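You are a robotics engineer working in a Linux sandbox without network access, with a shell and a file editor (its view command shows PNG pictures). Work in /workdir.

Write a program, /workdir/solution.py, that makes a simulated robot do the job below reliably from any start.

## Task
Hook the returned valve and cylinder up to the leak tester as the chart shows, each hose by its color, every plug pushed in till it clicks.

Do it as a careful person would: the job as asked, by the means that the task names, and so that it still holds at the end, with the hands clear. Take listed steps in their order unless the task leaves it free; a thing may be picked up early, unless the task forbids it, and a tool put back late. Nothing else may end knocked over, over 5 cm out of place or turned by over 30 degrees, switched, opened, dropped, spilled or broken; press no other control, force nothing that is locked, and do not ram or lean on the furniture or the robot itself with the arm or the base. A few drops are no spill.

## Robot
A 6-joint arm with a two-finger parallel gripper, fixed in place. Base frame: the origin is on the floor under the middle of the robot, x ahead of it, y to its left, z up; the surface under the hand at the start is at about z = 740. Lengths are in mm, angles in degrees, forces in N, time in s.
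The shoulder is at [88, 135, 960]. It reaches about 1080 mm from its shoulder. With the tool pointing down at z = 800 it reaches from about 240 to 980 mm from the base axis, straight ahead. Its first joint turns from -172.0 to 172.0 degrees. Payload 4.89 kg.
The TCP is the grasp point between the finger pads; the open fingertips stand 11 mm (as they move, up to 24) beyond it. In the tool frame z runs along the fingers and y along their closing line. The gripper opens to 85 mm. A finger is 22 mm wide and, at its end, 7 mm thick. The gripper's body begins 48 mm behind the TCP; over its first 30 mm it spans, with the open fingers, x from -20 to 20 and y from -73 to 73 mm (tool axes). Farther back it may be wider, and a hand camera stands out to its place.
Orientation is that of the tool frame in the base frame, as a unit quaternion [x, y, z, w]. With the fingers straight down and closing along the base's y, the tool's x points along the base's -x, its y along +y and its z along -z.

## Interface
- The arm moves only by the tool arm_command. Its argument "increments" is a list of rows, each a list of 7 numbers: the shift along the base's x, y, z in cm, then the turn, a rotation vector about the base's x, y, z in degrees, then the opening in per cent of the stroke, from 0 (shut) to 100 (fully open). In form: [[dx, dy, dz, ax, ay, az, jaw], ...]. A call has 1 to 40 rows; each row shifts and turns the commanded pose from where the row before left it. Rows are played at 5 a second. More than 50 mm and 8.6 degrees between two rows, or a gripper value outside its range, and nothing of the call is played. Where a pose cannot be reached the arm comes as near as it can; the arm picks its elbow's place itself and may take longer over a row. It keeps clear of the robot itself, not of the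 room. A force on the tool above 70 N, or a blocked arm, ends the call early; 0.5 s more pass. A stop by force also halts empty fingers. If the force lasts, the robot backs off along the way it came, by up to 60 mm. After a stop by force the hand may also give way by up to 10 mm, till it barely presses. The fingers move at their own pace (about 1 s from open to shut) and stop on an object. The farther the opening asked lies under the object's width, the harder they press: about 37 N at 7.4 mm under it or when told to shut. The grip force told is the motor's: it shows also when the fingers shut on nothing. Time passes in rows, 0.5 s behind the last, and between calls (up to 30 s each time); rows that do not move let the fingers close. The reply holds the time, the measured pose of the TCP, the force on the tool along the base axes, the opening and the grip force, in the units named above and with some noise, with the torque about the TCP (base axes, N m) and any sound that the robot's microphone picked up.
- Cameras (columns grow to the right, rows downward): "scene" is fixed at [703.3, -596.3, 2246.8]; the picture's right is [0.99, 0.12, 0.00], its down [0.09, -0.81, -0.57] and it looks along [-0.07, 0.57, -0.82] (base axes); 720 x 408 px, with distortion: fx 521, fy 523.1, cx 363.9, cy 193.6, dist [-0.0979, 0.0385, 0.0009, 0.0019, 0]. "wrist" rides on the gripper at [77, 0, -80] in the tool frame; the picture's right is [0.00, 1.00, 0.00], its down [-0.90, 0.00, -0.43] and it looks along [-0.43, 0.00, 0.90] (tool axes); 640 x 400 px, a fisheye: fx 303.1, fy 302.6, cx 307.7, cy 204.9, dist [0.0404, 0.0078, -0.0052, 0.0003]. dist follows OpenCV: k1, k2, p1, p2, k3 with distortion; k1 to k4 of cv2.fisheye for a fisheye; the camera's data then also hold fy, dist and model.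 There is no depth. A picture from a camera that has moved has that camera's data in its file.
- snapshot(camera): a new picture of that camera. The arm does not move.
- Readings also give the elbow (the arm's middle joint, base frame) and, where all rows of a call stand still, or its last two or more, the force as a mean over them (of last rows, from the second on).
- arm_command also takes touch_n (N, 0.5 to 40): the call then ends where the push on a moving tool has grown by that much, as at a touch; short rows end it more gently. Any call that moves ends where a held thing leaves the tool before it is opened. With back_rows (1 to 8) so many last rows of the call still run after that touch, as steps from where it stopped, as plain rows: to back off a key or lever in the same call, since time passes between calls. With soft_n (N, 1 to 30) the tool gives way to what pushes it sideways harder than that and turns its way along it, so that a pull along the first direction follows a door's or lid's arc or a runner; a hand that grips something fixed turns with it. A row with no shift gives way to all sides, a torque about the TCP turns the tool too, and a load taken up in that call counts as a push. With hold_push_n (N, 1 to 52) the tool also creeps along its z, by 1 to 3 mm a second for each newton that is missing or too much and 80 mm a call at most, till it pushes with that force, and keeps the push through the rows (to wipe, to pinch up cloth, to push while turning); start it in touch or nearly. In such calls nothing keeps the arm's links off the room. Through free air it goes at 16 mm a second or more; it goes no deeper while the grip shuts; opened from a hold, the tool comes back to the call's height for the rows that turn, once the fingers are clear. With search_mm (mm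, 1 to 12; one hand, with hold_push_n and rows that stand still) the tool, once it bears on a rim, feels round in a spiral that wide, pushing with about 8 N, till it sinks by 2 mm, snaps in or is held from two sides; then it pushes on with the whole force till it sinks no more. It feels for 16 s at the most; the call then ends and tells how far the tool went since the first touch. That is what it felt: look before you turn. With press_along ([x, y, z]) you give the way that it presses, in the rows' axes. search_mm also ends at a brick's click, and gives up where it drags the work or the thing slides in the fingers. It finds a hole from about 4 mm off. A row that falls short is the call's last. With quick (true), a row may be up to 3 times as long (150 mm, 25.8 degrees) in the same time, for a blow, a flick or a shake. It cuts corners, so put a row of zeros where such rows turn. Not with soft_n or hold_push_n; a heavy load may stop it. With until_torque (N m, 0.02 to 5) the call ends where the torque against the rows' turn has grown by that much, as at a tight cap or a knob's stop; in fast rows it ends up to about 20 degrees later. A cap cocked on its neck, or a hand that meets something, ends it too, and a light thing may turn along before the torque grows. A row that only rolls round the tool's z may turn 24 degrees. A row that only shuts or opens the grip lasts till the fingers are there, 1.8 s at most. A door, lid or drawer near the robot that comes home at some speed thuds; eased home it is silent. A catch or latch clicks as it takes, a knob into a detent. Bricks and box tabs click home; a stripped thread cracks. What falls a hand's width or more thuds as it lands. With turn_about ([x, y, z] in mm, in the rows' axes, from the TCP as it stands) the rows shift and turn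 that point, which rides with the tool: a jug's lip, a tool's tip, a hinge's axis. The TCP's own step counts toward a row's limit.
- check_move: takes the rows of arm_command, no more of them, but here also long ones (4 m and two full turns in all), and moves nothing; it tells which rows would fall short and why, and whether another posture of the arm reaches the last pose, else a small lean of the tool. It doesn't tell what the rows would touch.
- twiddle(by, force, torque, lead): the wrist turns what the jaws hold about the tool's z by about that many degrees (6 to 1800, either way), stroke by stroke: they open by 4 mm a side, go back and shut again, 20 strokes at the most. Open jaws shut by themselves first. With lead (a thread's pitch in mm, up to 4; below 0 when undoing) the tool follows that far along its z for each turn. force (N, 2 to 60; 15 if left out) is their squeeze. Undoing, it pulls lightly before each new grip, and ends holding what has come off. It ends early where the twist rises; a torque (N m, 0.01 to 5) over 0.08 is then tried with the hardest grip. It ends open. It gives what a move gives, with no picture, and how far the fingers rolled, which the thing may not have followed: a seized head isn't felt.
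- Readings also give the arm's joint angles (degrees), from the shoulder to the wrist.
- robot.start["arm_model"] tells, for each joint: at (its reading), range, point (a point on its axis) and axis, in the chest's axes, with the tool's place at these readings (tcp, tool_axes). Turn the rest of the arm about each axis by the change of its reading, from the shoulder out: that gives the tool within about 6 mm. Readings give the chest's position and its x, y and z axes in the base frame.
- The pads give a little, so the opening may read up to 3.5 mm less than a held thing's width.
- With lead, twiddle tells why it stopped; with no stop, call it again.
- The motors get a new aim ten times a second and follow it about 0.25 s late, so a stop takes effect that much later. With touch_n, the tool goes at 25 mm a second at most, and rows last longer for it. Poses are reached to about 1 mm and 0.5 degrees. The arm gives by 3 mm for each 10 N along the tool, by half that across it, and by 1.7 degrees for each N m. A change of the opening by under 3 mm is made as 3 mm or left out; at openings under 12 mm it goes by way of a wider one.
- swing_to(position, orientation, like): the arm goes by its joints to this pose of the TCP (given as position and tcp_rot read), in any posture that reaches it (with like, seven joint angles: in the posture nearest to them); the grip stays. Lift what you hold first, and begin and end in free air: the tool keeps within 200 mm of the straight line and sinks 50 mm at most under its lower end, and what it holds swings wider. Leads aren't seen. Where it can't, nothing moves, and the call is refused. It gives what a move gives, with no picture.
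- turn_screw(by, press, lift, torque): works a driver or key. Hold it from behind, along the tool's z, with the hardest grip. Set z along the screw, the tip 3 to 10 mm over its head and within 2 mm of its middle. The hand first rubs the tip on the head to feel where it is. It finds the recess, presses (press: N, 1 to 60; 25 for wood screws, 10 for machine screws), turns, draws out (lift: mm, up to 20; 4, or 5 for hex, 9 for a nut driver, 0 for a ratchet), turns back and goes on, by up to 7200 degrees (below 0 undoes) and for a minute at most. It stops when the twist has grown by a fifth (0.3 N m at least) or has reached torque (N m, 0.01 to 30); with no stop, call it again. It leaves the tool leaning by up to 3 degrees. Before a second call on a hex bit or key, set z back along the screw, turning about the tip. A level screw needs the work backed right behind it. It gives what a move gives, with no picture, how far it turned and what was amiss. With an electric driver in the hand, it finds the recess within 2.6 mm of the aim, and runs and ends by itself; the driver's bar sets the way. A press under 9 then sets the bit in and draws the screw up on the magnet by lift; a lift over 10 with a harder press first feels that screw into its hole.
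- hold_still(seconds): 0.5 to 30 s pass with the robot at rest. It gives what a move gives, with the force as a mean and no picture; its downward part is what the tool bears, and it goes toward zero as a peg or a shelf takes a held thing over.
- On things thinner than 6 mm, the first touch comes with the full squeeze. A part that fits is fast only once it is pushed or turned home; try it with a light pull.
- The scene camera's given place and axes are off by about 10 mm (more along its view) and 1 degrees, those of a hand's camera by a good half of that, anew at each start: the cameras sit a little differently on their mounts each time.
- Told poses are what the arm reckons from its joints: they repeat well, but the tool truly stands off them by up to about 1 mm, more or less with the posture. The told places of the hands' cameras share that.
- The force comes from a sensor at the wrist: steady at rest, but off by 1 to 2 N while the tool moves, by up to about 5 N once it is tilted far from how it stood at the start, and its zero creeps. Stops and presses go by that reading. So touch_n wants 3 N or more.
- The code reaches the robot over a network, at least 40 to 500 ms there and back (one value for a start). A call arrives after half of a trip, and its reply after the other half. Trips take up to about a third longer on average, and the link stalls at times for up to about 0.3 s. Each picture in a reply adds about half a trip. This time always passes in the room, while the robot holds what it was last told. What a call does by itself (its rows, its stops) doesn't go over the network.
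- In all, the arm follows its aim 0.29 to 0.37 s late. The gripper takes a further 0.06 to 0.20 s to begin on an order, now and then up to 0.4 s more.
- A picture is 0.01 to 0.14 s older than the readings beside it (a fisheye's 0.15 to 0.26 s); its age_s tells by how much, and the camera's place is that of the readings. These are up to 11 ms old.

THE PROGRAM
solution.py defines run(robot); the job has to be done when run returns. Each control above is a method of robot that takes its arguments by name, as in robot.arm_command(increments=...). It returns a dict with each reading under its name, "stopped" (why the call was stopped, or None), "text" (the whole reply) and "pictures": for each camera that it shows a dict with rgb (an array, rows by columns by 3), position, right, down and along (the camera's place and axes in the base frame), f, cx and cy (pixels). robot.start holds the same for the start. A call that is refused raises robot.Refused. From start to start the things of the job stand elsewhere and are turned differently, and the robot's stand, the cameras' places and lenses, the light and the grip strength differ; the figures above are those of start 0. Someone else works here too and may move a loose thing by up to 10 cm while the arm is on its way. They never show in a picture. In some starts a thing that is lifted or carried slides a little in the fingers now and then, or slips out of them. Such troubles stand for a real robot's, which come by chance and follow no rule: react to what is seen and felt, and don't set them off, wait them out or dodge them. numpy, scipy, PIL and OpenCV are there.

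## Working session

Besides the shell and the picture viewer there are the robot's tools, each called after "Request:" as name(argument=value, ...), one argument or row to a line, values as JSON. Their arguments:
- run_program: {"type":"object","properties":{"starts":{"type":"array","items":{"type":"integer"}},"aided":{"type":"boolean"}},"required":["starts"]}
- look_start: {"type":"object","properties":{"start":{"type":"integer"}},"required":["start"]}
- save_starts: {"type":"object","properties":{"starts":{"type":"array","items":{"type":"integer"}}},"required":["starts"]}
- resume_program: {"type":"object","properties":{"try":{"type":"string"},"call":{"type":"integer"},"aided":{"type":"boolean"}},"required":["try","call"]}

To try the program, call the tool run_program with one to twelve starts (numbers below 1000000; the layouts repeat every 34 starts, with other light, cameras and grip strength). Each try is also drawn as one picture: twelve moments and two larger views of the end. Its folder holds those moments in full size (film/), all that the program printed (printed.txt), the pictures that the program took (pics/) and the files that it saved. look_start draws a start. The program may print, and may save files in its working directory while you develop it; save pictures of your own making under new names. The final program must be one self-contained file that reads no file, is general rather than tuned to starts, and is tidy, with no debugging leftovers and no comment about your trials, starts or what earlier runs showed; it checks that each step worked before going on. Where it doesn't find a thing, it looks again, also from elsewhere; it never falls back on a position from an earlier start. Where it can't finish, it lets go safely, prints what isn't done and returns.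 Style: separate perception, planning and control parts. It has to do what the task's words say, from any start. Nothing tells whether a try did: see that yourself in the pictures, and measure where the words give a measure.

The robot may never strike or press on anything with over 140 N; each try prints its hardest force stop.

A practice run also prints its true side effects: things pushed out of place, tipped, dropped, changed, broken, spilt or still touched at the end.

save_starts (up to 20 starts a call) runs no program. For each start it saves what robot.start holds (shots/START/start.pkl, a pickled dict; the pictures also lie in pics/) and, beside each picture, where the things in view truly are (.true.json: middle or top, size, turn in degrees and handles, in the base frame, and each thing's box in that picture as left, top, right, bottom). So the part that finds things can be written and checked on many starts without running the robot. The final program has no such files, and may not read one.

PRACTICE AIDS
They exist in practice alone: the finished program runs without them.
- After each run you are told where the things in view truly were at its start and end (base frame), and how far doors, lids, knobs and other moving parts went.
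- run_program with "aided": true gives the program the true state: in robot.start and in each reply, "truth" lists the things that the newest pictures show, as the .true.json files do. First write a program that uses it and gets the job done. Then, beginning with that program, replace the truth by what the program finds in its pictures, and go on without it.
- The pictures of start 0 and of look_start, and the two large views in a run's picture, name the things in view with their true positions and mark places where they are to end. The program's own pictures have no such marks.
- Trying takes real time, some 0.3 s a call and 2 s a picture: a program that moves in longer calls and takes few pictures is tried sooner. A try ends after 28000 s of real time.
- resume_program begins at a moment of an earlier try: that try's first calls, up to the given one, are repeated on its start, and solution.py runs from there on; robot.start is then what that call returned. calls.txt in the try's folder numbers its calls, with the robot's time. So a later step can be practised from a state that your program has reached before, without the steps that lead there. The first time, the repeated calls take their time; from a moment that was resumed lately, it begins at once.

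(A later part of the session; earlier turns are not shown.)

```bash
cd /workdir && ls && cat build.sh && wc -l src/*.py dev/*.py tools/*.py && cat src/00_head.py src/10_camera.py src/20_station.py
```

```text
build.sh
dev
pics
runs
shots
solution.py
src
start0
tools
v
#!/bin/bash
cd /workdir; if [ "$1" = final ]; then cat src/*.py > solution.py; else cat src/*.py dev/trace.py > solution.py; fi
cd /tmp && python3 -c "
import sys;sys.dont_write_bytecode=True;sys.path.insert(0,'/workdir');import solution"
  136 src/00_head.py
  100 src/10_camera.py
  124 src/20_station.py
  193 src/30_plugs.py
   47 src/35_held.py
   84 src/40_room.py
  210 src/50_grasps.py
   75 src/60_arm.py
   47 src/70_survey.py
  325 src/80_job.py
   35 dev/base.py
   39 dev/survey_test.py
   88 dev/trace.py
   32 tools/ba0.py
   21 tools/brief.py
   39 tools/cam.py
    4 tools/ends.py
   24 tools/held_set.py
   12 tools/load.py
   15 tools/mont.py
   11 tools/show.py
   38 tools/truth.py
 1699 total
"""Hook the valve and the cylinder up to the leak tester with four colour-coded hoses.

Lengths are in mm, angles in degrees, forces in N.  The station frame has its origin on the
bench under the middle of the valve's port row, x into the devices, y to the left and z up.
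"""
from dataclasses import dataclass, replace
from functools import cached_property, lru_cache
from itertools import combinations, product

import cv2
import numpy as np
from scipy import ndimage
from scipy.optimize import least_squares, minimize
from scipy.spatial import cKDTree
from scipy.spatial.transform import Rotation

# ======================================================================================
# The job and the equipment
# ======================================================================================

CHART = {
    "green": ("LEAK", "VENT"),
    "blue": ("SUPPLY", "IN"),
    "red": ("A", "REAR"),
    "yellow": ("B", "NOSE"),
}
PORT_Y = {"SUPPLY": 300, "LEAK": 220, "VENT": 90, "IN": 30,
          "A": -30, "B": -90, "REAR": -190, "NOSE": -310}
PORT_HEIGHT = 50.0
BENCH_Z = 740.0
HUES = {"red": 2.0, "yellow": 42.0, "green": 134.0, "blue": -136.0}
UP = np.array([0.0, 0.0, 1.0])

SLEEVE_RADIUS = 8.5
NIPPLE_END = 25.0       # ahead of the sleeve's middle
LATCHED_GAP = 12.0      # from the sleeve's middle to the port's face

FINGER_END = 24.0       # beyond the TCP, when nearly shut
FINGER_HALF_WIDTH = 11.0
FINGER_THICKNESS = 7.0
WRIST_OFFSET = 242.0    # behind the TCP


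# ======================================================================================
# Geometry
# ======================================================================================

def direction(heading, pitch=0.0):
    h, p = np.radians([heading, pitch])
    return np.array([np.cos(h) * np.cos(p), np.sin(h) * np.cos(p), np.sin(p)])


def heading_of(vector):
    return float(np.degrees(np.arctan2(vector[1], vector[0])))


def wrap(angle):
    return (angle + 180.0) % 360.0 - 180.0


def unit(vectors):
    return vectors / np.maximum(np.linalg.norm(vectors, axis=-1, keepdims=True), 1e-9)


@dataclass(frozen=True)
class Pose:
    """A tool pose.  The fingers point down, leaning by `lean` towards `heading`, and close
    across it; the camera trails behind.  `roll` turns the tool about the heading."""
    position: np.ndarray
    heading: float
    lean: float = 0.0
    roll: float = 0.0

    @property
    def axes(self):
        turn = Rotation.from_euler("ZXY", [self.heading, self.roll, 180.0 - self.lean], degrees=True)
        return turn.as_matrix()

    def shifted(self, shift):
        return replace(self, position=self.position + shift)

    def steps_to(self, other, step, turn):
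        """How many steps of at most `step` mm and `turn` degrees lead to another pose."""
        angle = np.hypot(other.heading - self.heading, abs(other.lean - self.lean) + abs(other.roll - self.roll))
        return int(np.ceil(max(np.linalg.norm(other.position - self.position) / step, angle / turn) - 1e-6))

    def towards(self, other, share):
        pairs = zip(vars(self).values(), vars(other).values())
        return Pose(*(a + (b - a) * share for a, b in pairs))

    @staticmethod
    def of(position, axes, near_heading):
        heading, roll, rest = Rotation.from_matrix(axes).as_euler("ZXY", degrees=True)
        return Pose(np.array(position, float), near_heading + wrap(heading - near_heading),
                    wrap(180.0 - rest), roll)


@dataclass(frozen=True)
class Plug:
    """A hose's plug: the middle of its sleeve and the way that its nipple points."""
    colour: str
    centre: np.ndarray
    heading: float
    pitch: float = 0.0

    @property
    def axes(self):
        return Rotation.from_euler("ZY", [self.heading, -self.pitch], degrees=True).as_matrix()

    def point(self, along):
        return self.centre + np.multiply.outer(along, direction(self.heading, self.pitch))

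    def coincides(self, other, distance):
        return self.colour == other.colour and np.linalg.norm(self.centre - other.centre) < distance


@dataclass(frozen=True)
class Station:
    """The row of tester, valve and cylinder, as it stands in the base frame."""
    origin: np.ndarray
    heading: float

    @property
    def axes(self):
        return Rotation.from_euler("z", self.heading, degrees=True).as_matrix()

    def to_base(self, points):
        return self.origin + np.asarray(points, float) @ self.axes.T

    def to_local(self, points):
        return (np.asarray(points, float) - self.origin) @ self.axes

    def port(self, name):
        return self.to_base([0.0, PORT_Y[name], PORT_HEIGHT])


# ======================================================================================
# Perception: pictures
# ======================================================================================

class View:
    """One picture, with the lens and the place it was taken from."""

    def __init__(self, picture, position=None, axes=None):
        self.picture = picture
        self.position = np.array(picture["position"] if position is None else position, float)
        self.axes = self.told_axes(picture) if axes is None else axes
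        self.focal = np.array([picture["f"], picture.get("fy", picture["f"])])
        self.centre = np.array([picture["cx"], picture["cy"]])
        self.finger_row = np.inf

    @staticmethod
    def told_axes(picture):
        return np.column_stack([picture["right"], picture["down"], picture["along"]]).astype(float)

    def project(self, points):
        """Pixels of base-frame points, for an array of any shape."""
        x, y, z = np.moveaxis((points - self.position) @ self.axes, -1, 0)
        k = self.picture.get("dist", np.zeros(5))
        if self.picture.get("model") == "fisheye":
            radius = np.maximum(np.hypot(x, y), 1e-9)
            angle = np.minimum(np.arctan2(radius, z), 1.5)
            scale = angle * np.polyval([k[3], k[2], k[1], k[0], 1.0], angle ** 2) / radius
            u, v = x * scale, y * scale
        else:
            x, y = x / np.maximum(z, 1.0), y / np.maximum(z, 1.0)
            r2 = x * x + y * y
            scale = np.polyval([k[4], k[1], k[0], 1.0], np.minimum(r2, 1.0))
            u = x * scale + 2 * k[2] * x * y + k[3] * (r2 + 2 * x * x)
            v = y * scale + 2 * k[3] * x * y + k[2] * (r2 + 2 * y * y)
        return np.stack([u, v], axis=-1) * self.focal + self.centre

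    def shows(self, points, margin=0.0):
        size = np.array(self.picture["rgb"].shape[1::-1])
        pixels = self.project(points)
        return np.all((pixels >= margin) & (pixels <= size - 1 - margin), axis=-1)

    def shows_freely(self, points):
        """Whether points are in the part of the picture that the fingers leave free."""
        return self.shows(points, 2.0) & (self.project(points)[..., 1] < self.finger_row - 2.0)

    def sample(self, image, points):
        """The values of `image` where a 2-d grid of points appears in it."""
        pixels = self.project(points).astype(np.float32)
        return cv2.remap(image, pixels[..., 0], pixels[..., 1], cv2.INTER_LINEAR)

    @cached_property
    def tints(self):
        """For each hose colour, how surely each pixel has it.  Brass counts as yellow."""
        hue, saturation = hue_and_saturation(balanced(self.picture))
        return {colour: ramp(np.abs(wrap(hue - HUES[colour])), 28.0 + 20 * wide, 14.0 + 20 * wide)
                * ramp(saturation, *levels)
                for colour, wide, levels in (("red", 0, (0.2, 0.45)), ("yellow", 0, (0.25, 0.5)),
                                             ("green", 1, (0.12, 0.3)), ("blue", 1, (0.2, 0.42)))}


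def plane_grid(centre, across, along, half_across, half_along, step):
    """Points of a plane: columns run along `across`, rows along `along`."""
    a = np.arange(-half_across, half_across + step / 2, step)
    b = np.arange(-half_along, half_along + step / 2, step)
    return centre + a[None, :, None] * across + b[:, None, None] * along


def balanced(picture):
    """The picture in floats with its colour cast taken out; the bench is grey."""
    rgb = picture["rgb"].astype(np.float32)
    sample = rgb[::4, ::4].reshape(-1, 3)
    top, low = sample.max(axis=1), sample.min(axis=1)
    grey = sample[(top > 60) & (top < 250) & (low > 0.7 * top)]
    if len(grey) > 200:
        rgb /= np.median(grey / grey.mean(axis=1, keepdims=True), axis=0)
    return cv2.GaussianBlur(rgb, (0, 0), 0.6)


def hue_and_saturation(rgb):
    hue = cv2.cvtColor(rgb, cv2.COLOR_RGB2HSV)[..., 0]
    top = rgb.max(axis=2)
    return hue, (top - rgb.min(axis=2)) / (top + 15.0)


def ramp(values, zero, one):
    return np.clip((values - zero) / (one - zero), 0.0, 1.0)


def brassiness(rgb):
    hue, saturation = hue_and_saturation(rgb)
    return saturation * ramp(np.abs(wrap(hue - 40.0)), 35.0, 20.0)


def peaks(response, least, spacing):
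    """Rows and columns of the local maxima of a map, strongest first."""
    rows, cols = np.nonzero((response >= ndimage.maximum_filter(response, spacing)) & (response > least))
    order = np.argsort(-response[rows, cols])
    return rows[order], cols[order]


# ======================================================================================
# Perception: the station and the camera's seat
# ======================================================================================

def guess_work_heading(pictures):
    """The direction from the robot in which vivid red and green things lie on the bench."""
    grid = plane_grid(np.array([0.0, 0.0, BENCH_Z]), np.eye(3)[0], np.eye(3)[1], 950, 950, 3.0)
    radius = np.linalg.norm(grid[..., :2], axis=2)
    total = np.zeros(3)
    for picture in pictures.values():
        hue, saturation = hue_and_saturation(balanced(picture))
        for wanted in (0.0, 135.0):
            vivid = ((saturation > 0.4) & (np.abs(wrap(hue - wanted)) < 20)).astype(np.float32)
            seen = (View(picture).sample(vivid, grid) > 0.5) & (radius > 350) & (radius < 950)
            if seen.sum() > 20:
                total += unit(np.median(grid[seen], axis=0) * [1, 1, 0])
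    return heading_of(total) if total.any() else None


def find_station_roughly(view):
    """Fit the row of ports to the small round brass spots in a wide picture."""
    step = 2.5
    centre = np.append(view.position[:2] + 250 * unit(view.axes[:2, 1]), BENCH_Z + PORT_HEIGHT)
    grid = plane_grid(centre, np.eye(3)[0], np.eye(3)[1], 650, 650, step)
    brass = view.sample(brassiness(balanced(view.picture)), grid)
    sigma = 8.0 / step
    xx, yy, xy = (ndimage.gaussian_filter(brass, sigma, order) for order in ((0, 2), (2, 0), (1, 1)))
    roundness = (-(xx + yy) / 2 - np.hypot((xx - yy) / 2, xy)) * sigma ** 2
    rows, cols = peaks(roundness, 0.008, 9)
    spots = grid[rows[:50], cols[:50], :2]
    if len(spots) < 5:
        return None
    tree, offsets = cKDTree(spots), np.array(list(PORT_Y.values()), float)
    best_score, best = 0.0, None
    for a, b in product(spots, spots):
        gap = np.linalg.norm(a - b)
        left = unit(a - b)
        ahead = np.array([left[1], -left[0]])
        if gap < 100 or ahead @ (a - view.position[:2]) < 0:
            continue
        for ya, yb in combinations(offsets, 2):
            if abs(gap / (ya - yb) - 1) < 0.04:
                stride = (a - b) / (ya - yb)
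                misses = tree.query(a + (offsets - ya)[:, None] * stride)[0]
                score = np.exp(-(misses / 7.0) ** 2).sum()
                if score > best_score:
                    best_score = score
                    best = Station(np.append(a - ya * stride, BENCH_Z), heading_of(ahead))
    return best if best_score > 4.3 else None


PORT_STEP = 0.5


def port_template():
    """A port seen squarely: a hexagonal brass ring."""
    grid = plane_grid(np.zeros(2), *np.eye(2), 13, 13, PORT_STEP)
    size = np.max([np.abs(grid @ direction(angle)[:2]) for angle in (0, 60, 120)], axis=0)
    ring = ramp(size, 10.2, 9.7) * ramp(size, 4.8, 5.3)
    return cv2.GaussianBlur(ring.astype(np.float32), (0, 0), 0.7 / PORT_STEP)


def find_ports(view, station, reach):
    """Pixels of the open ports that a picture shows within `reach` of their expected places."""
    ahead, left = station.axes[:, 0], station.axes[:, 1]
    brass, template, found = brassiness(balanced(view.picture)), port_template(), {}
    for name in PORT_Y:
        port = station.port(name)
        sight = port - view.position
        if not view.shows(port, 20) or np.linalg.norm(sight) > 400 or unit(sight) @ ahead < 0.45:
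            continue
        patch = view.sample(brass, plane_grid(port, left, UP, 13 + reach, 13 + reach, PORT_STEP))
        match = cv2.matchTemplate(patch, template, cv2.TM_CCOEFF_NORMED)
        row, col = np.unravel_index(np.argmax(match), match.shape)
        if match[row, col] < 0.85 or not 0 < min(row, col) <= max(row, col) < len(match) - 1:
            continue
        lines = match[row, col - 1:col + 2], match[row - 1:row + 2, col]
        fine = [(a - c) / (2 * (a - 2 * b + c)) for a, b, c in lines]
        across, up = (np.array([col, row]) + fine) * PORT_STEP - reach
        found[name] = view.project(port + across * left + up * UP)
    return found


class CameraSeat:
    """Where the wrist camera sits on the tool, with a correction to what is told."""

    def __init__(self, offset, axes, correction=(0.0,) * 6):
        self.told = offset, axes
        self.correction = np.array(correction)
        self.offset = offset + axes @ self.correction[:3]
        self.turn = Rotation.from_rotvec(self.correction[3:], degrees=True).as_matrix()

    def corrected(self, correction):
        return CameraSeat(*self.told, correction)

    def view(self, picture, tcp):
        axes = View.told_axes(picture)
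        tool = axes @ self.told[1].T
        view = View(picture, tcp + tool @ self.offset, axes @ self.turn)
        view.finger_row = view.project(tcp + tool @ [FINGER_HALF_WIDTH, 0.0, FINGER_END])[1]
        return view


def fit_station(seat, station, sightings):
    """Adjust the camera's seat and the station together to ports seen from several poses.

    `sightings` holds (picture, TCP position, {port: pixel}).  Returns both and the
    median miss in pixels."""
    def unpack(v):
        return seat.corrected(v[:6]), Station(v[6:9], v[9])

    def misses(v):
        trial_seat, trial = unpack(v)
        return np.array([trial_seat.view(picture, tcp).project(trial.port(name)) - pixel
                         for picture, tcp, found in sightings for name, pixel in found.items()])

    def residuals(v):
        return np.concatenate([misses(v).ravel() / 0.4, v[:3] / 8.0, v[3:6] / 1.0, [(v[8] - BENCH_Z) / 5.0]])

    start = np.concatenate([seat.correction, station.origin, [station.heading]])
    solution = least_squares(residuals, start, loss="soft_l1").x
    return *unpack(solution), float(np.median(np.linalg.norm(misses(solution), axis=1)))
```

```bash
cd /workdir && cat src/30_plugs.py
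```

```text
# ======================================================================================
# Perception: plugs
# ======================================================================================

# The coloured parts of a plug along its axis: from, to, radius, whether it is brass.
PLUG_PARTS = ((-11.0, 11.0, SLEEVE_RADIUS, False), (-17.5, -11.0, 7.0, True),
              (-25.0, -17.5, 4.75, True), (-55.0, -25.0, 3.0, False))
RIM = np.array([direction(angle)[[2, 0, 1]] for angle in range(0, 360, 15)])

# How far a fit may move a plug: along, across, up (mm), heading and pitch (degrees).
ON_BENCH = np.array([20.0, 20.0, 1.0, 30.0, 3.0])
ANYWHERE = np.array([20.0, 20.0, 8.0, 30.0, 10.0])
IN_PORT = np.array([5.0, 0.5, 0.5, 1.0, 1.0])


def part_distances(view, plug, pixels):
    """Signed distances in pixels from the outline of each part of a plug."""
    rim = RIM @ plug.axes.T
    corners = view.project(np.array([plug.point(np.array([back, front]))[:, None] + radius * rim
                                     for back, front, radius, _ in PLUG_PARTS]))
    distances = []
    for points in corners.reshape(len(PLUG_PARTS), -1, 2):
        hull = points[cv2.convexHull(points.astype(np.float32), returnPoints=False)[:, 0]]
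        normals = unit((np.roll(hull, -1, axis=0) - hull)[:, ::-1] * [1, -1])
        distances.append((normals @ pixels.T - (normals * hull).sum(axis=1)[:, None]).max(axis=0))
    return np.array(distances)


class PlugPatch:
    """The pixels of a view round a plug, to be compared with drawings of that plug."""

    def __init__(self, view, plug, margin, blur):
        self.view = view
        scale = view.focal[0] / np.linalg.norm(plug.centre - view.position)
        self.blur = np.hypot(blur * scale, 0.8)
        size = np.array(view.picture["rgb"].shape[1::-1])
        middle, half = view.project(plug.centre), (32 + margin) * scale * 1.3
        low, high = (np.clip(middle + side * half, 0, size - 1).astype(int) for side in (-1, 1))
        pixels = np.mgrid[low[0]:high[0] + 1:max(int(self.blur), 1),
                          low[1]:high[1] + 1:max(int(self.blur), 1)].reshape(2, -1).T
        self.pixels = pixels[part_distances(view, plug, pixels)[:3].min(axis=0) < margin * scale]
        cols, rows = (self.pixels - low).T
        tint = {colour: cv2.GaussianBlur(image[low[1]:high[1] + 1, low[0]:high[0] + 1], (0, 0),
                                         blur * scale + 0.3)[rows, cols]
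                for colour, image in view.tints.items()}
        self.seen = np.array([tint[plug.colour], tint["yellow"]])
        self.weight = 1.0 - ramp(sum(tint[c] for c in tint if c not in (plug.colour, "yellow")), 0.1, 0.5)

    def draw(self, plug):
        """How much of the hose's colour and of brass each pixel would have."""
        covers = ramp(part_distances(self.view, plug, self.pixels), 1.4 * self.blur, -1.4 * self.blur)
        if plug.colour == "yellow":
            return np.tile(covers.max(axis=0), (2, 1))
        eye = (self.view.position - plug.centre) @ plug.axes[:, 0]
        drawing = np.zeros_like(self.seen)
        for k in np.argsort([-abs(np.clip(eye, back, front) - eye) for back, front, *_ in PLUG_PARTS]):
            drawing = drawing * (1.0 - covers[k])
            drawing[int(PLUG_PARTS[k][3])] += covers[k]
        return drawing

    def errors(self, plug):
        return ((self.draw(plug) - self.seen) * self.weight).ravel()

    def likeness(self, plug):
        """From 0 to 1, how well the drawing and the picture overlap."""
        drawing = self.draw(plug)
        return np.minimum(drawing, self.seen).sum() / max(np.maximum(drawing, self.seen).sum(), 1.0)


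def fit_plug(views, guess, freedom):
    """The plug near `guess` that suits the views best, and its likeness in each of them."""
    def moved(v):
        v = v * freedom
        return Plug(guess.colour, guess.centre + guess.axes @ v[:3], guess.heading + v[3], guess.pitch + v[4])

    solution = np.zeros(5)
    for margin, blur in ((9.0, 2.0), (4.0, 0.7), (3.0, 0.0)):
        patches = [PlugPatch(view, moved(solution), margin, blur) for view in views]
        solution = least_squares(lambda v: np.concatenate([p.errors(moved(v)) for p in patches] + [v]),
                                 solution, max_nfev=15, ftol=1e-3, x_scale=1 / freedom).x
    plug = moved(solution)
    return plug, [patch.likeness(plug) for patch in patches]


def find_plugs(view, colour, grid):
    """The plugs of a colour that a view shows about a level grid of 2 mm, with their likeness."""
    own, brass = view.tints[colour], view.tints["yellow"]
    centres = grid[cv2.GaussianBlur(view.sample(own, grid), (0, 0), 2.0) > 0.6][:4000]
    if not len(centres):
        return []
    headings = np.arange(-180, 180, 12)
    turns = Rotation.from_euler("z", headings, degrees=True).as_matrix()

    def mean(image, alongs, acrosses):
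        offsets = np.array(list(product(alongs, acrosses, [0.0]))) @ turns.transpose(0, 2, 1)
        values = view.sample(image, centres[:, None] + offsets.reshape(-1, 3))
        return values.reshape(len(centres), len(headings), -1).mean(axis=2)

    score = (mean(own, (-8, 0, 8), (-6, 0, 6)) + 0.6 * mean(brass, (-14, -18, -22), (-3, 3))
             + 0.3 * mean(own, (-29, -34), (0,)) - 0.6 * mean(own, (15, 20), (-5, 0, 5))
             - 0.3 * mean(own, (-23, -29), (-9, 9)))
    found = []
    while len(found) < 5 and score.max() > 1.2:
        k, turn = np.unravel_index(np.argmax(score), score.shape)
        plug, likeness = fit_plug([view], Plug(colour, centres[k], float(headings[turn])), ON_BENCH)
        found.append((plug, likeness[0]))
        score[np.linalg.norm(centres - centres[k], axis=1) < 13.0] = 0.0
    return found


@dataclass(frozen=True)
class Sighting:
    plug: Plug
    likeness: float


class Scene:
    """Views of the same things from different places."""

    def __init__(self, views=()):
        self.views = list(views)

    def _in_all(self, points, measure):
        """The least of a measure over the views that show each point; 0 where none does."""
        flat = np.reshape(points, (1, -1, 3))
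        shown = np.array([view.shows_freely(flat) for view in self.views])
        least = np.where(shown, [measure(view, flat) for view in self.views], np.inf).min(axis=0)
        return np.where(shown.any(axis=0), least, 0.0).reshape(np.shape(points)[:-1])

    def filled(self, points, colours=tuple(HUES)):
        """How surely hoses or plugs of these colours are at the points."""
        return self._in_all(points, lambda view, flat: np.max(
            [view.sample(view.tints[colour], flat) for colour in colours], axis=0))

    def explained(self, points, plug):
        """Whether the points would seem filled by this plug alone."""
        return self._in_all(points, lambda view, flat: (
            part_distances(view, plug, view.project(flat[0])).min(axis=0) < 2.0)[None])

    def confirm(self, plug):
        """Fit a plug to all views that show it; its likeness is the mean of the best two."""
        views = [view for view in self.views if view.shows_freely(plug.point(np.array([-20.0, 8.0]))).all()]
        if not views:
            return Sighting(plug, 0.0)
        plug, likenesses = fit_plug(views, plug, ANYWHERE if len(views) > 1 else ON_BENCH)
        return Sighting(plug, float(np.mean(sorted(likenesses)[-2:])) - 0.08 * (len(views) == 1))

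    def plugs(self, guesses, bench):
        """The best sighting of each plug among some guesses, best first."""
        kept, tried = [], []
        for guess, _ in sorted(guesses, key=lambda pair: -pair[1]):
            if not any(guess.coincides(other, 5.0) for other in tried):
                tried.append(guess)
                kept.append(self.confirm(guess))
        kept = sorted((s for s in kept if s.likeness > 0.5 and s.plug.centre[2] > bench), key=lambda s: -s.likeness)
        return [s for k, s in enumerate(kept) if not any(s.plug.coincides(other.plug, 14.0) for other in kept[:k])]

    def trace_hose(self, plug, bench):
        """Points 5 mm apart on a plug's hose, as far as it can be followed."""
        point, heading, points = plug.point(-30.0), plug.heading + 180.0, []
        bends = np.array(list(product(range(-42, 43, 6), (-15, 0, 15))))
        while len(points) < 70:
            ways = np.array([direction(heading + turn, pitch) for turn, pitch in bends])
            ahead = point + ways[:, None] * np.arange(3.0, 19.0, 3.0)[:, None]
            ahead[..., 2] = np.maximum(ahead[..., 2], bench + 3.0)
            fits = (0.6 * self.filled(ahead, [plug.colour]) + 0.4 * self.filled(ahead)).mean(axis=1)
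            best = np.argmax(fits - 0.003 * np.abs(bends[:, 0]) - 0.002 * bends[:, 1])
            if fits[best] < 0.25:
                break
            point, heading = (ahead[best, 0] + 2 * ahead[best, 1]) / 3, heading + bends[best, 0]
            points.append(point)
        return np.array(points).reshape(-1, 3)


def latched_plug(station, port):
    colour = next(colour for colour, ports in CHART.items() if port in ports)
    return Plug(colour, station.port(port) - LATCHED_GAP * station.axes[:, 0], station.heading)


def guess_loose_plugs(view, station, colours, plugged):
    """Plugs that a view seems to show on the bench in front of the devices, with their likeness."""
    grid = plane_grid(station.to_base([-236.0, 0.0, SLEEVE_RADIUS]), *station.axes.T[:2], 264, 600, 2.0)
    guesses = [guess for colour in colours for guess in find_plugs(view, colour, grid) if guess[1] > 0.45]
    return [guess for guess in guesses if not is_plugged(guess[0], view, station, plugged)]


def is_plugged(plug, view, station, plugged):
    """Whether what seems a loose plug in a view is one of those in the ports."""
    sight = unit(plug.centre - view.position)
    return any(other.colour == plug.colour and np.linalg.norm(np.cross(other.centre - view.position, sight)) < 9.0
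               for other in (latched_plug(station, port) for port in plugged))
```

```bash
cd /workdir && cat src/35_held.py src/40_room.py src/50_grasps.py
```

```text
# ======================================================================================
# Perception: the plug between the fingers
# ======================================================================================

def arc(along, radius, first, last):
    """Points on a ring round a plug's axis, between two angles from its top and on both sides."""
    angles = np.radians(np.linspace(first, last, 7)) * [[1], [-1]]
    return np.stack([np.full(14, along), radius * np.sin(angles).ravel(), radius * np.cos(angles).ravel()], axis=1)


# What the hand's camera sees of a held plug: edges (the sleeve's front rim counts most), and
# points that have the hose's colour or brass, or that lie just beyond the sleeve.
HELD_EDGES = np.concatenate([arc(11, 8.5, 0, 60)] * 3 + [
    arc(-11, 8.5, 0, 60), arc(-11, 7, 0, 70), arc(-11, 7, 5, 65), arc(-16.5, 7, 0, 80), arc(-16.5, 7, 85, 140),
    arc(-16.5, 7, 10, 130), arc(-19, 4.75, 0, 70), arc(-25, 4.75, 0, 130)])
HELD_SLEEVE = np.concatenate([arc(8, 8.0, 0, 50), arc(-6, 8.5, 0, 40)])
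HELD_BRASS = np.concatenate([arc(-13, 7, 0, 50), arc(-17.5, 5.5, 70, 130)])
HELD_BEYOND = arc(12, 10.0, 0, 50)


def fit_held_plug(view, expected):
    """Where a gripped plug has slid or tipped to, and how much of it has the right colours."""
    image = np.sqrt(cv2.GaussianBlur(view.picture["rgb"].astype(np.float32), (0, 0), 0.7) + 10)
    slopes = [cv2.Sobel(image, cv2.CV_32F, *order, scale=1 / 8) for order in ((1, 0), (0, 1))]
    tangents = np.cross([0.01, 0, 0], HELD_EDGES)
    steps = np.subtract(*view.project(expected.centre + np.array([HELD_EDGES + tangents, HELD_EDGES]) @ expected.axes.T))
    normals = unit(steps)[:, ::-1] * [1, -1]
    own, brass = view.tints[expected.colour], view.tints["yellow"]
    crossing = 0.7 * sum(tint for colour, tint in view.tints.items() if colour not in (expected.colour, "yellow"))
    best = np.zeros(4)
    for spans in (((6, 2), (1, 1), (7, 0.5), (21, 1.5)), ((1.5, 0.5), (0.75, 0.25), (0.6, 0.2), (2, 0.5))):
        trials = best + np.array(list(product(*(np.arange(-span, span + 0.01, step) for span, step in spans))))
        turns = expected.axes @ Rotation.from_euler("y", -trials[:, 3], degrees=True).as_matrix()
        centres = expected.centre + trials[:, :3] @ expected.axes.T

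        def sample(picture, points):
            return view.sample(picture, centres[:, None] + points @ turns.transpose(0, 2, 1))

        edges = np.linalg.norm(sum(sample(slope, HELD_EDGES) * normals[:, [k]] for k, slope in enumerate(slopes)), axis=2)
        sleeve, collar, beyond = (sample(*pair).mean(axis=1) for pair in (
            (own + crossing, HELD_SLEEVE), (brass + crossing, HELD_BRASS), (own, HELD_BEYOND)))
        oddness = np.log1p(np.sum((trials / [1, 1, 1, 2]) ** 2, axis=1) + (trials[:, 0] / 2) ** 4)
        k = np.argmax((edges / (edges + 0.4)).mean(axis=1) + 0.15 * (sleeve + collar - beyond) - 0.02 * oddness)
        best, centre, colours = trials[k], centres[k], (sleeve[k] + collar[k]) / 2
    return replace(expected, centre=centre, pitch=expected.pitch + best[3]), colours


# ======================================================================================
# Planning: room for the hand
# ======================================================================================

# Boxes in the station frame, as ranges of x, y and z.
FIXTURES = (
    ((0, 130), (176, 344), (0, 168)),       # tester
    ((-15, 0), (190, 330), (96, 154)),      # its gauges
    ((0, 60), (-120, 120), (0, 90)),        # valve
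    ((10, 50), (-28, 48), (90, 122)),       # its coil
    ((0, 65), (-328, -172), (0, 90)),       # cylinder
    ((18, 46), (-390, -328), (30, 70)),     # its rod
    ((-4, 60), (-350, 370), (0, 6)),        # feet
    ((65, 300), (-240, 240), (0, 275)),     # chart
    ((280, 400), (-900, 900), (0, 700)),    # back panel
)


@lru_cache(maxsize=None)
def hand_spheres(opening):
    """Centres in the tool frame and radii of spheres that outline the hand and the wrist."""
    half, points = opening / 2, []
    for z in np.arange(FINGER_END, -97, -6):
        x = np.interp(-z, [-1, 0, 30, 31, 48, 49], [FINGER_HALF_WIDTH, 14.5, 14.5, 17, 17, 20])
        y = np.interp(-z, [-FINGER_END, 8, 20, 34, 62, 80, 96],
                      [half + FINGER_THICKNESS, half + 13, half + 30, half + 33, 68, 68, 40])
        points += product((-x, 0.0, x), np.linspace(-y, y, 9), [z])
    points += product(np.linspace(-57, -33, 5), np.linspace(-18, 18, 4), np.linspace(-122, -75, 6))
    points += product(np.linspace(38, 100, 7), np.linspace(-16, 16, 4), np.linspace(-118, -80, 5))
    balls = [(0, 0, z, 42) for z in range(-112, -200, -20)] + [(0, 0, -WRIST_OFFSET, 75)]
    spheres = np.array([(*point, 0) for point in points] + balls, float)
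    return spheres[:, :3], spheres[:, 3]


class Room:
    """Tells where the hand fits among the devices and finds ways there."""

    def __init__(self, station, shoulder, plugged):
        self.station, self.shoulder, self.plugged = station, shoulder, plugged
        stubs = [((-45, 0), (PORT_Y[port] - 9, PORT_Y[port] + 9), (PORT_HEIGHT - 9, PORT_HEIGHT + 9))
                 for port in plugged]
        boxes = np.array([*FIXTURES, *stubs], float)
        self.middles, self.halves = boxes.mean(axis=2), (boxes[..., 1] - boxes[..., 0]) / 2

    def clearance(self, pose, opening):
        centres, radii = hand_spheres(opening)
        points = self.station.to_local(pose.position + centres @ pose.axes.T)
        gaps = np.abs(points[:, None] - self.middles) - self.halves
        distances = np.linalg.norm(np.maximum(gaps, 0), axis=2) + np.minimum(gaps.max(axis=2), 0)
        return float((distances.min(axis=1) - radii).min())

    def unwound(self, heading, position):
        """The same heading, counted so that the wrist never turns through its stop."""
        outward = heading_of(position - self.shoulder)
        return outward + wrap(heading - outward)

    def reaches(self, pose):
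        wrist = pose.position - WRIST_OFFSET * pose.axes[:, 2] - self.shoulder
        return 280 < np.linalg.norm(wrist[:2]) < 890 and abs(pose.heading - heading_of(wrist)) < 160

    def admits(self, pose, opening, margin):
        return self.reaches(pose) and self.clearance(pose, opening) >= margin

    def raised(self, pose, height, setback=0.0):
        """The pose, at least `height` over the bench and `setback` before the devices."""
        x, y, z = self.station.to_local(pose.position)
        return replace(pose, position=self.station.to_base([min(x, -setback), y, max(z, height)]))

    def route(self, start, goal, opening, height):
        """Poses that lead to `goal`, crossing over at `height` or more; the roomiest if all are tight."""
        wanted = min(12.0, self.clearance(start, opening) - 0.5, self.clearance(goal, opening) - 0.5)
        best = None
        for extra, setback in ((0, 0), (0, 100), (0, 160), (50, 0), (50, 160), (110, 0), (180, 0)):
            poses = [start, self.raised(start, height + extra), self.raised(start, height + extra, setback),
                     self.raised(goal, height + extra, setback), self.raised(goal, height + extra), goal]
            least = min(self.clearance(a.towards(b, share), opening)
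                        for a, b in zip(poses, poses[1:]) for share in np.linspace(0, 1, 2 + a.steps_to(b, 15, 8)))
            if least >= wanted:
                return poses[1:]
            if best is None or least > best[0]:
                best = least, poses[1:]
        return best[1]


# ======================================================================================
# Planning: grasps and the order of work
# ======================================================================================

BEST_LEAN = 30.0
GRIP_SETBACK = 2.5      # of the fingers' middle behind the sleeve's, to keep them off the port
RELEASE_OPENING = 26.0
INDIRECT = 6.0          # the cost of a grasp that needs a second one
WORST_CLUTTER = 6.0
HOSE_LENGTH = 400.0     # what may be used of the shortest hose


@dataclass(frozen=True)
class Hold:
    """A plug's middle and axis in the tool frame."""
    colour: str
    centre: np.ndarray
    axis: np.ndarray

    @staticmethod
    def of(plug, position, axes):
        return Hold(plug.colour, (plug.centre - position) @ axes, plug.axes[:, 0] @ axes)

    @property
    def backwards(self):
        return self.axis[0] > 0

    @property
    def level_lean(self):
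        """The tool's lean at which the plug lies level."""
        return float(np.degrees(np.arctan(self.axis[2] / -self.axis[0])))

    def plug(self, position, axes):
        axis = axes @ self.axis
        return Plug(self.colour, position + axes @ self.centre, heading_of(axis), np.degrees(np.arcsin(axis[2])))

    def pose(self, along, point, heading, lean):
        """The tool pose that brings the plug's point `along` its axis to `point`."""
        turned = Pose(np.zeros(3), heading, lean)
        return turned.shifted(point - turned.axes @ (self.centre + along * self.axis))


@dataclass(frozen=True)
class Grasp:
    pose: Pose
    opening: float
    cost: float

    def above(self, height):
        up = Rotation.from_euler("ZX", [self.pose.heading, self.pose.roll], degrees=True).apply(UP)
        return self.pose.shifted(height * up)

    def fits(self, room):
        return all(room.admits(self.above(height), self.opening, 3.0) for height in (0, 25, 50))


def pinch_pose(point, floor, heading, lean, roll, opening):
    """The tool pose with `point` between the pads and the fingers' lowest corner at `floor`."""
    turned = Pose(np.zeros(3), heading, lean, roll)
    rise = turned.axes[2]
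    corner = FINGER_END * rise[2] - FINGER_HALF_WIDTH * abs(rise[0]) - (opening / 2 + FINGER_THICKNESS) * abs(rise[1])
    depth = (point[2] - floor + corner) / rise[2]
    return turned.shifted(point - depth * turned.axes[:, 2])


def spreads(scene, plug, along, radius, gaps):
    """Ways to straddle a plug or its hose, each as its cost, the opening and the shift to the left.
    The cost grows with other hoses and plugs that are in the fingers' way."""
    across = np.arange(-32, 33)
    grid = plane_grid(plug.point(along - 2.0), direction(plug.heading + 90), direction(plug.heading), 32, 12, 1.0)[::2]
    points = grid + np.multiply.outer(np.array([3.0, 9.0, 15.0, 23.0, 31.0, 39.0]) - radius, UP)[:, None, None]
    lengths = 2.0 * (scene.filled(points) * (1.0 - scene.explained(points, plug))).max(axis=0).sum(axis=0)
    lengths = np.maximum(lengths - 1.5, 0.0)
    options = []
    for left, right in product(gaps, gaps):
        beyond = np.maximum(across - left, -across - right) - radius - FINGER_THICKNESS
        clutter = (np.minimum(lengths, 10.0) * ramp(beyond, 4.5, 0.5)).max()
        options.append((1.3 * clutter + (2 * max(gaps) - left - right) / 6, 2 * radius + left + right, (left - right) / 2))
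    return options


def insertion_pose(room, hold, port, depth):
    """The pose with the held nipple `depth` into a port, as level as the room at the port allows."""
    station = room.station
    heading = room.unwound(station.heading, station.origin)

    def pose(inward, lean):
        return hold.pose(NIPPLE_END, station.port(port) + inward * station.axes[:, 0], heading, lean)

    if hold.backwards:
        return None
    for lean in hold.level_lean + np.array([0.0, 2.0, -2.0, 4.0, -4.0]):
        if 5 < lean < 42 and room.admits(pose(NIPPLE_END - LATCHED_GAP - 3.0, lean), RELEASE_OPENING, 3.0):
            return pose(depth, lean)
    return None


def plan_grasp(room, scene, plug, port):
    """The best grasp on a plug's sleeve, if possible one that lets it be plugged in at `port`."""
    point = plug.point(-GRIP_SETBACK)
    floor = max(point[2] - SLEEVE_RADIUS, room.station.origin[2]) + 1.0
    stances = [(abs(lean - BEST_LEAN) / 10, lean, 0, True) for lean in (30, 22, 14) if port]
    stances += [(INDIRECT + abs(lean - 15) / 10 + turn / 90, lean, turn, False) for lean in (0, 15, 30) for turn in (0, 180)]
    options = [(spread_cost + cost + abs(roll) / 6, opening, aside, lean, turn, roll, direct)
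               for spread_cost, opening, aside in spreads(scene, plug, -GRIP_SETBACK, SLEEVE_RADIUS, (2.5, 5.0, 8.5))
               for cost, lean, turn, direct in stances for roll in (0, 8, -8, 15, -15) if spread_cost < WORST_CLUTTER]
    for cost, opening, aside, lean, turn, roll, direct in sorted(options):
        lean += plug.pitch * np.cos(np.radians(turn))
        pose = pinch_pose(point, floor, room.unwound(plug.heading + turn, point), lean, roll, opening)
        grasp = Grasp(pose.shifted(aside * plug.axes[:, 1]), opening, cost)
        if (-30 < lean < 42 and grasp.fits(room)
                and (not direct or insertion_pose(room, Hold.of(plug, pose.position, pose.axes), port, 0.0))):
            return grasp
    return None


def plan_tug(room, scene, plug):
    """A grasp on the hose of a plug that cannot be gripped, and the plug as it would trail from there."""
    bench, options = room.station.origin[2], []
    hose = scene.trace_hose(plug, bench)[:56]
    for k in range(2, len(hose) - 2, 2):
        if scene.filled(hose[k - 2:k + 3], [plug.colour]).min() < 0.4:
            continue
        heading, length = heading_of(hose[k - 2] - hose[k + 2]), 35.0 + 5.0 * k
        piece = Plug(plug.colour, hose[k] + 41.0 * direction(heading), heading)
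        for (cost, opening, aside), lean, turn in product(spreads(scene, piece, -39.0, 3.0, (5.0, 10.0)), (10, 30), (0, 180)):
            if cost < 2 * WORST_CLUTTER:
                options.append((cost + length / 30 + lean / 20 + turn / 60, k, length, opening, aside, heading, turn, lean))
    for cost, k, length, opening, aside, heading, turn, lean in sorted(options):
        floor = max(hose[k, 2] - 12.0, bench) + 0.7
        pose = pinch_pose(hose[k], floor, room.unwound(heading + turn, hose[k]), lean, 0.0, opening)
        grasp = Grasp(pose.shifted(aside * direction(heading + 90)), opening, cost)
        if grasp.fits(room):
            centre = np.append((hose[k] + length * direction(heading))[:2], floor + SLEEVE_RADIUS - 0.7)
            return grasp, Plug(plug.colour, centre, heading)
    return None, None


def plan_lay_down(room, hold, scene, wish, avoid):
    """A pose that lays the held plug on a free spot near `wish`, facing the devices, and away from `avoid`."""
    station, options = room.station, []
    anchors = [station.port(port) for port in CHART[hold.colour] if port in room.plugged]
    others = [colour for colour in HUES if colour != hold.colour]
    for x, y, turn in product(range(30, -150, -30), range(-150, 151, 30), (0, 35, -35, 70, -70)):
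        spot, heading = wish + station.axes @ [x, y, 0], station.heading + turn
        if all(np.linalg.norm(spot - place) > 60.0 for place in avoid):
            grid = plane_grid(spot - 10 * direction(heading), direction(heading), direction(heading + 90), 44, 36, 4.0)
            points = grid + np.multiply.outer([-5.0, 10.0, 25.0], UP)[:, None, None]
            busy = (scene.filled(points, others) + 0.2 * scene.filled(points)).max(axis=0).sum()
            options.append((busy / 2 + np.hypot(x, y) / 30 + abs(turn) / 25, heading, tuple(spot)))
    free_length = HOSE_LENGTH - np.linalg.norm(hold.centre)
    for _, heading, spot in sorted(options):
        pose = hold.pose(0.0, np.array(spot), room.unwound(heading + 180 * hold.backwards, spot),
                         np.clip(hold.level_lean, -25, 35))
        if (room.admits(pose, RELEASE_OPENING, 15.0) and station.to_local(pose.position)[0] > -420
                and all(np.linalg.norm(pose.position - anchor) < free_length for anchor in anchors)):
            return pose
    return None


@dataclass(frozen=True)
class Errand:
    """A plug to be taken to a port, or for now only to be drawn out from the devices."""
    plug: Plug
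    port: str
    draw_out: bool
    cost: float


def choose_port(station, plug, partner, ports):
    """The open port for a plug, such that the two ends of its hose need not cross."""
    if partner:
        return ports[int((partner.centre - plug.centre) @ plug.axes[:, 1] > 0)]
    return min(ports, key=lambda port: np.linalg.norm(station.port(port) - plug.centre))


def strands(station, plug, partner):
    """Whether plugging in would drag the hose's other plug up against the devices."""
    if partner is None:
        return station.to_local(plug.centre)[0] > -160
    own, other = (station.to_local(p.centre)[0] for p in (plug, partner))
    share = np.interp(other - own, [-40, 20], [0.15, 0.5])
    return other + share * (-LATCHED_GAP - own) > -65


def plan_errands(room, scene, sightings, open_ports, setbacks, drawn_out):
    """What could be done next, easiest first.  `setbacks` are plugs whose errands failed, and
    `drawn_out` the colours of hoses that were drawn out."""
    station, errands = room.station, []
    for colour, ports in open_ports.items():
        own = [s for s in sightings if s.plug.colour == colour][:len(ports) + 1]
        loose = [other for other in open_ports if other != colour and len(open_ports[other]) == 2]
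        nearest = max((station.to_local(s.plug.centre)[0] for s in own[:len(ports)]), default=0.0)
        for sighting in own:
            plug = sighting.plug
            partner = next((s.plug for s in own if s is not sighting and len(ports) == 2), None)
            port = choose_port(station, plug, partner, ports)
            draw_out = len(ports) == 2 and drawn_out.count(colour) < 2 and strands(station, plug, partner)
            grasp = plan_grasp(room, scene, plug, port)
            cost = (grasp.cost if grasp else 3 * INDIRECT) + 4 * draw_out + 60 * max(0.7 - sighting.likeness, 0)
            if len(ports) == 2:
                cost += 20 - 6 * (colour in drawn_out) - nearest / 25 - station.to_local(plug.centre)[0] / 60
            hose = scene.trace_hose(plug, station.origin[2])
            if loose and len(hose):
                cost += min(5 * scene.filled(hose + 3 * UP, loose).sum(), 10)
            cost += 10 * sum(plug.coincides(other, 15.0) for other in setbacks)
            errands.append(Errand(plug, port, draw_out, cost))
    return sorted(errands, key=lambda errand: errand.cost)
```

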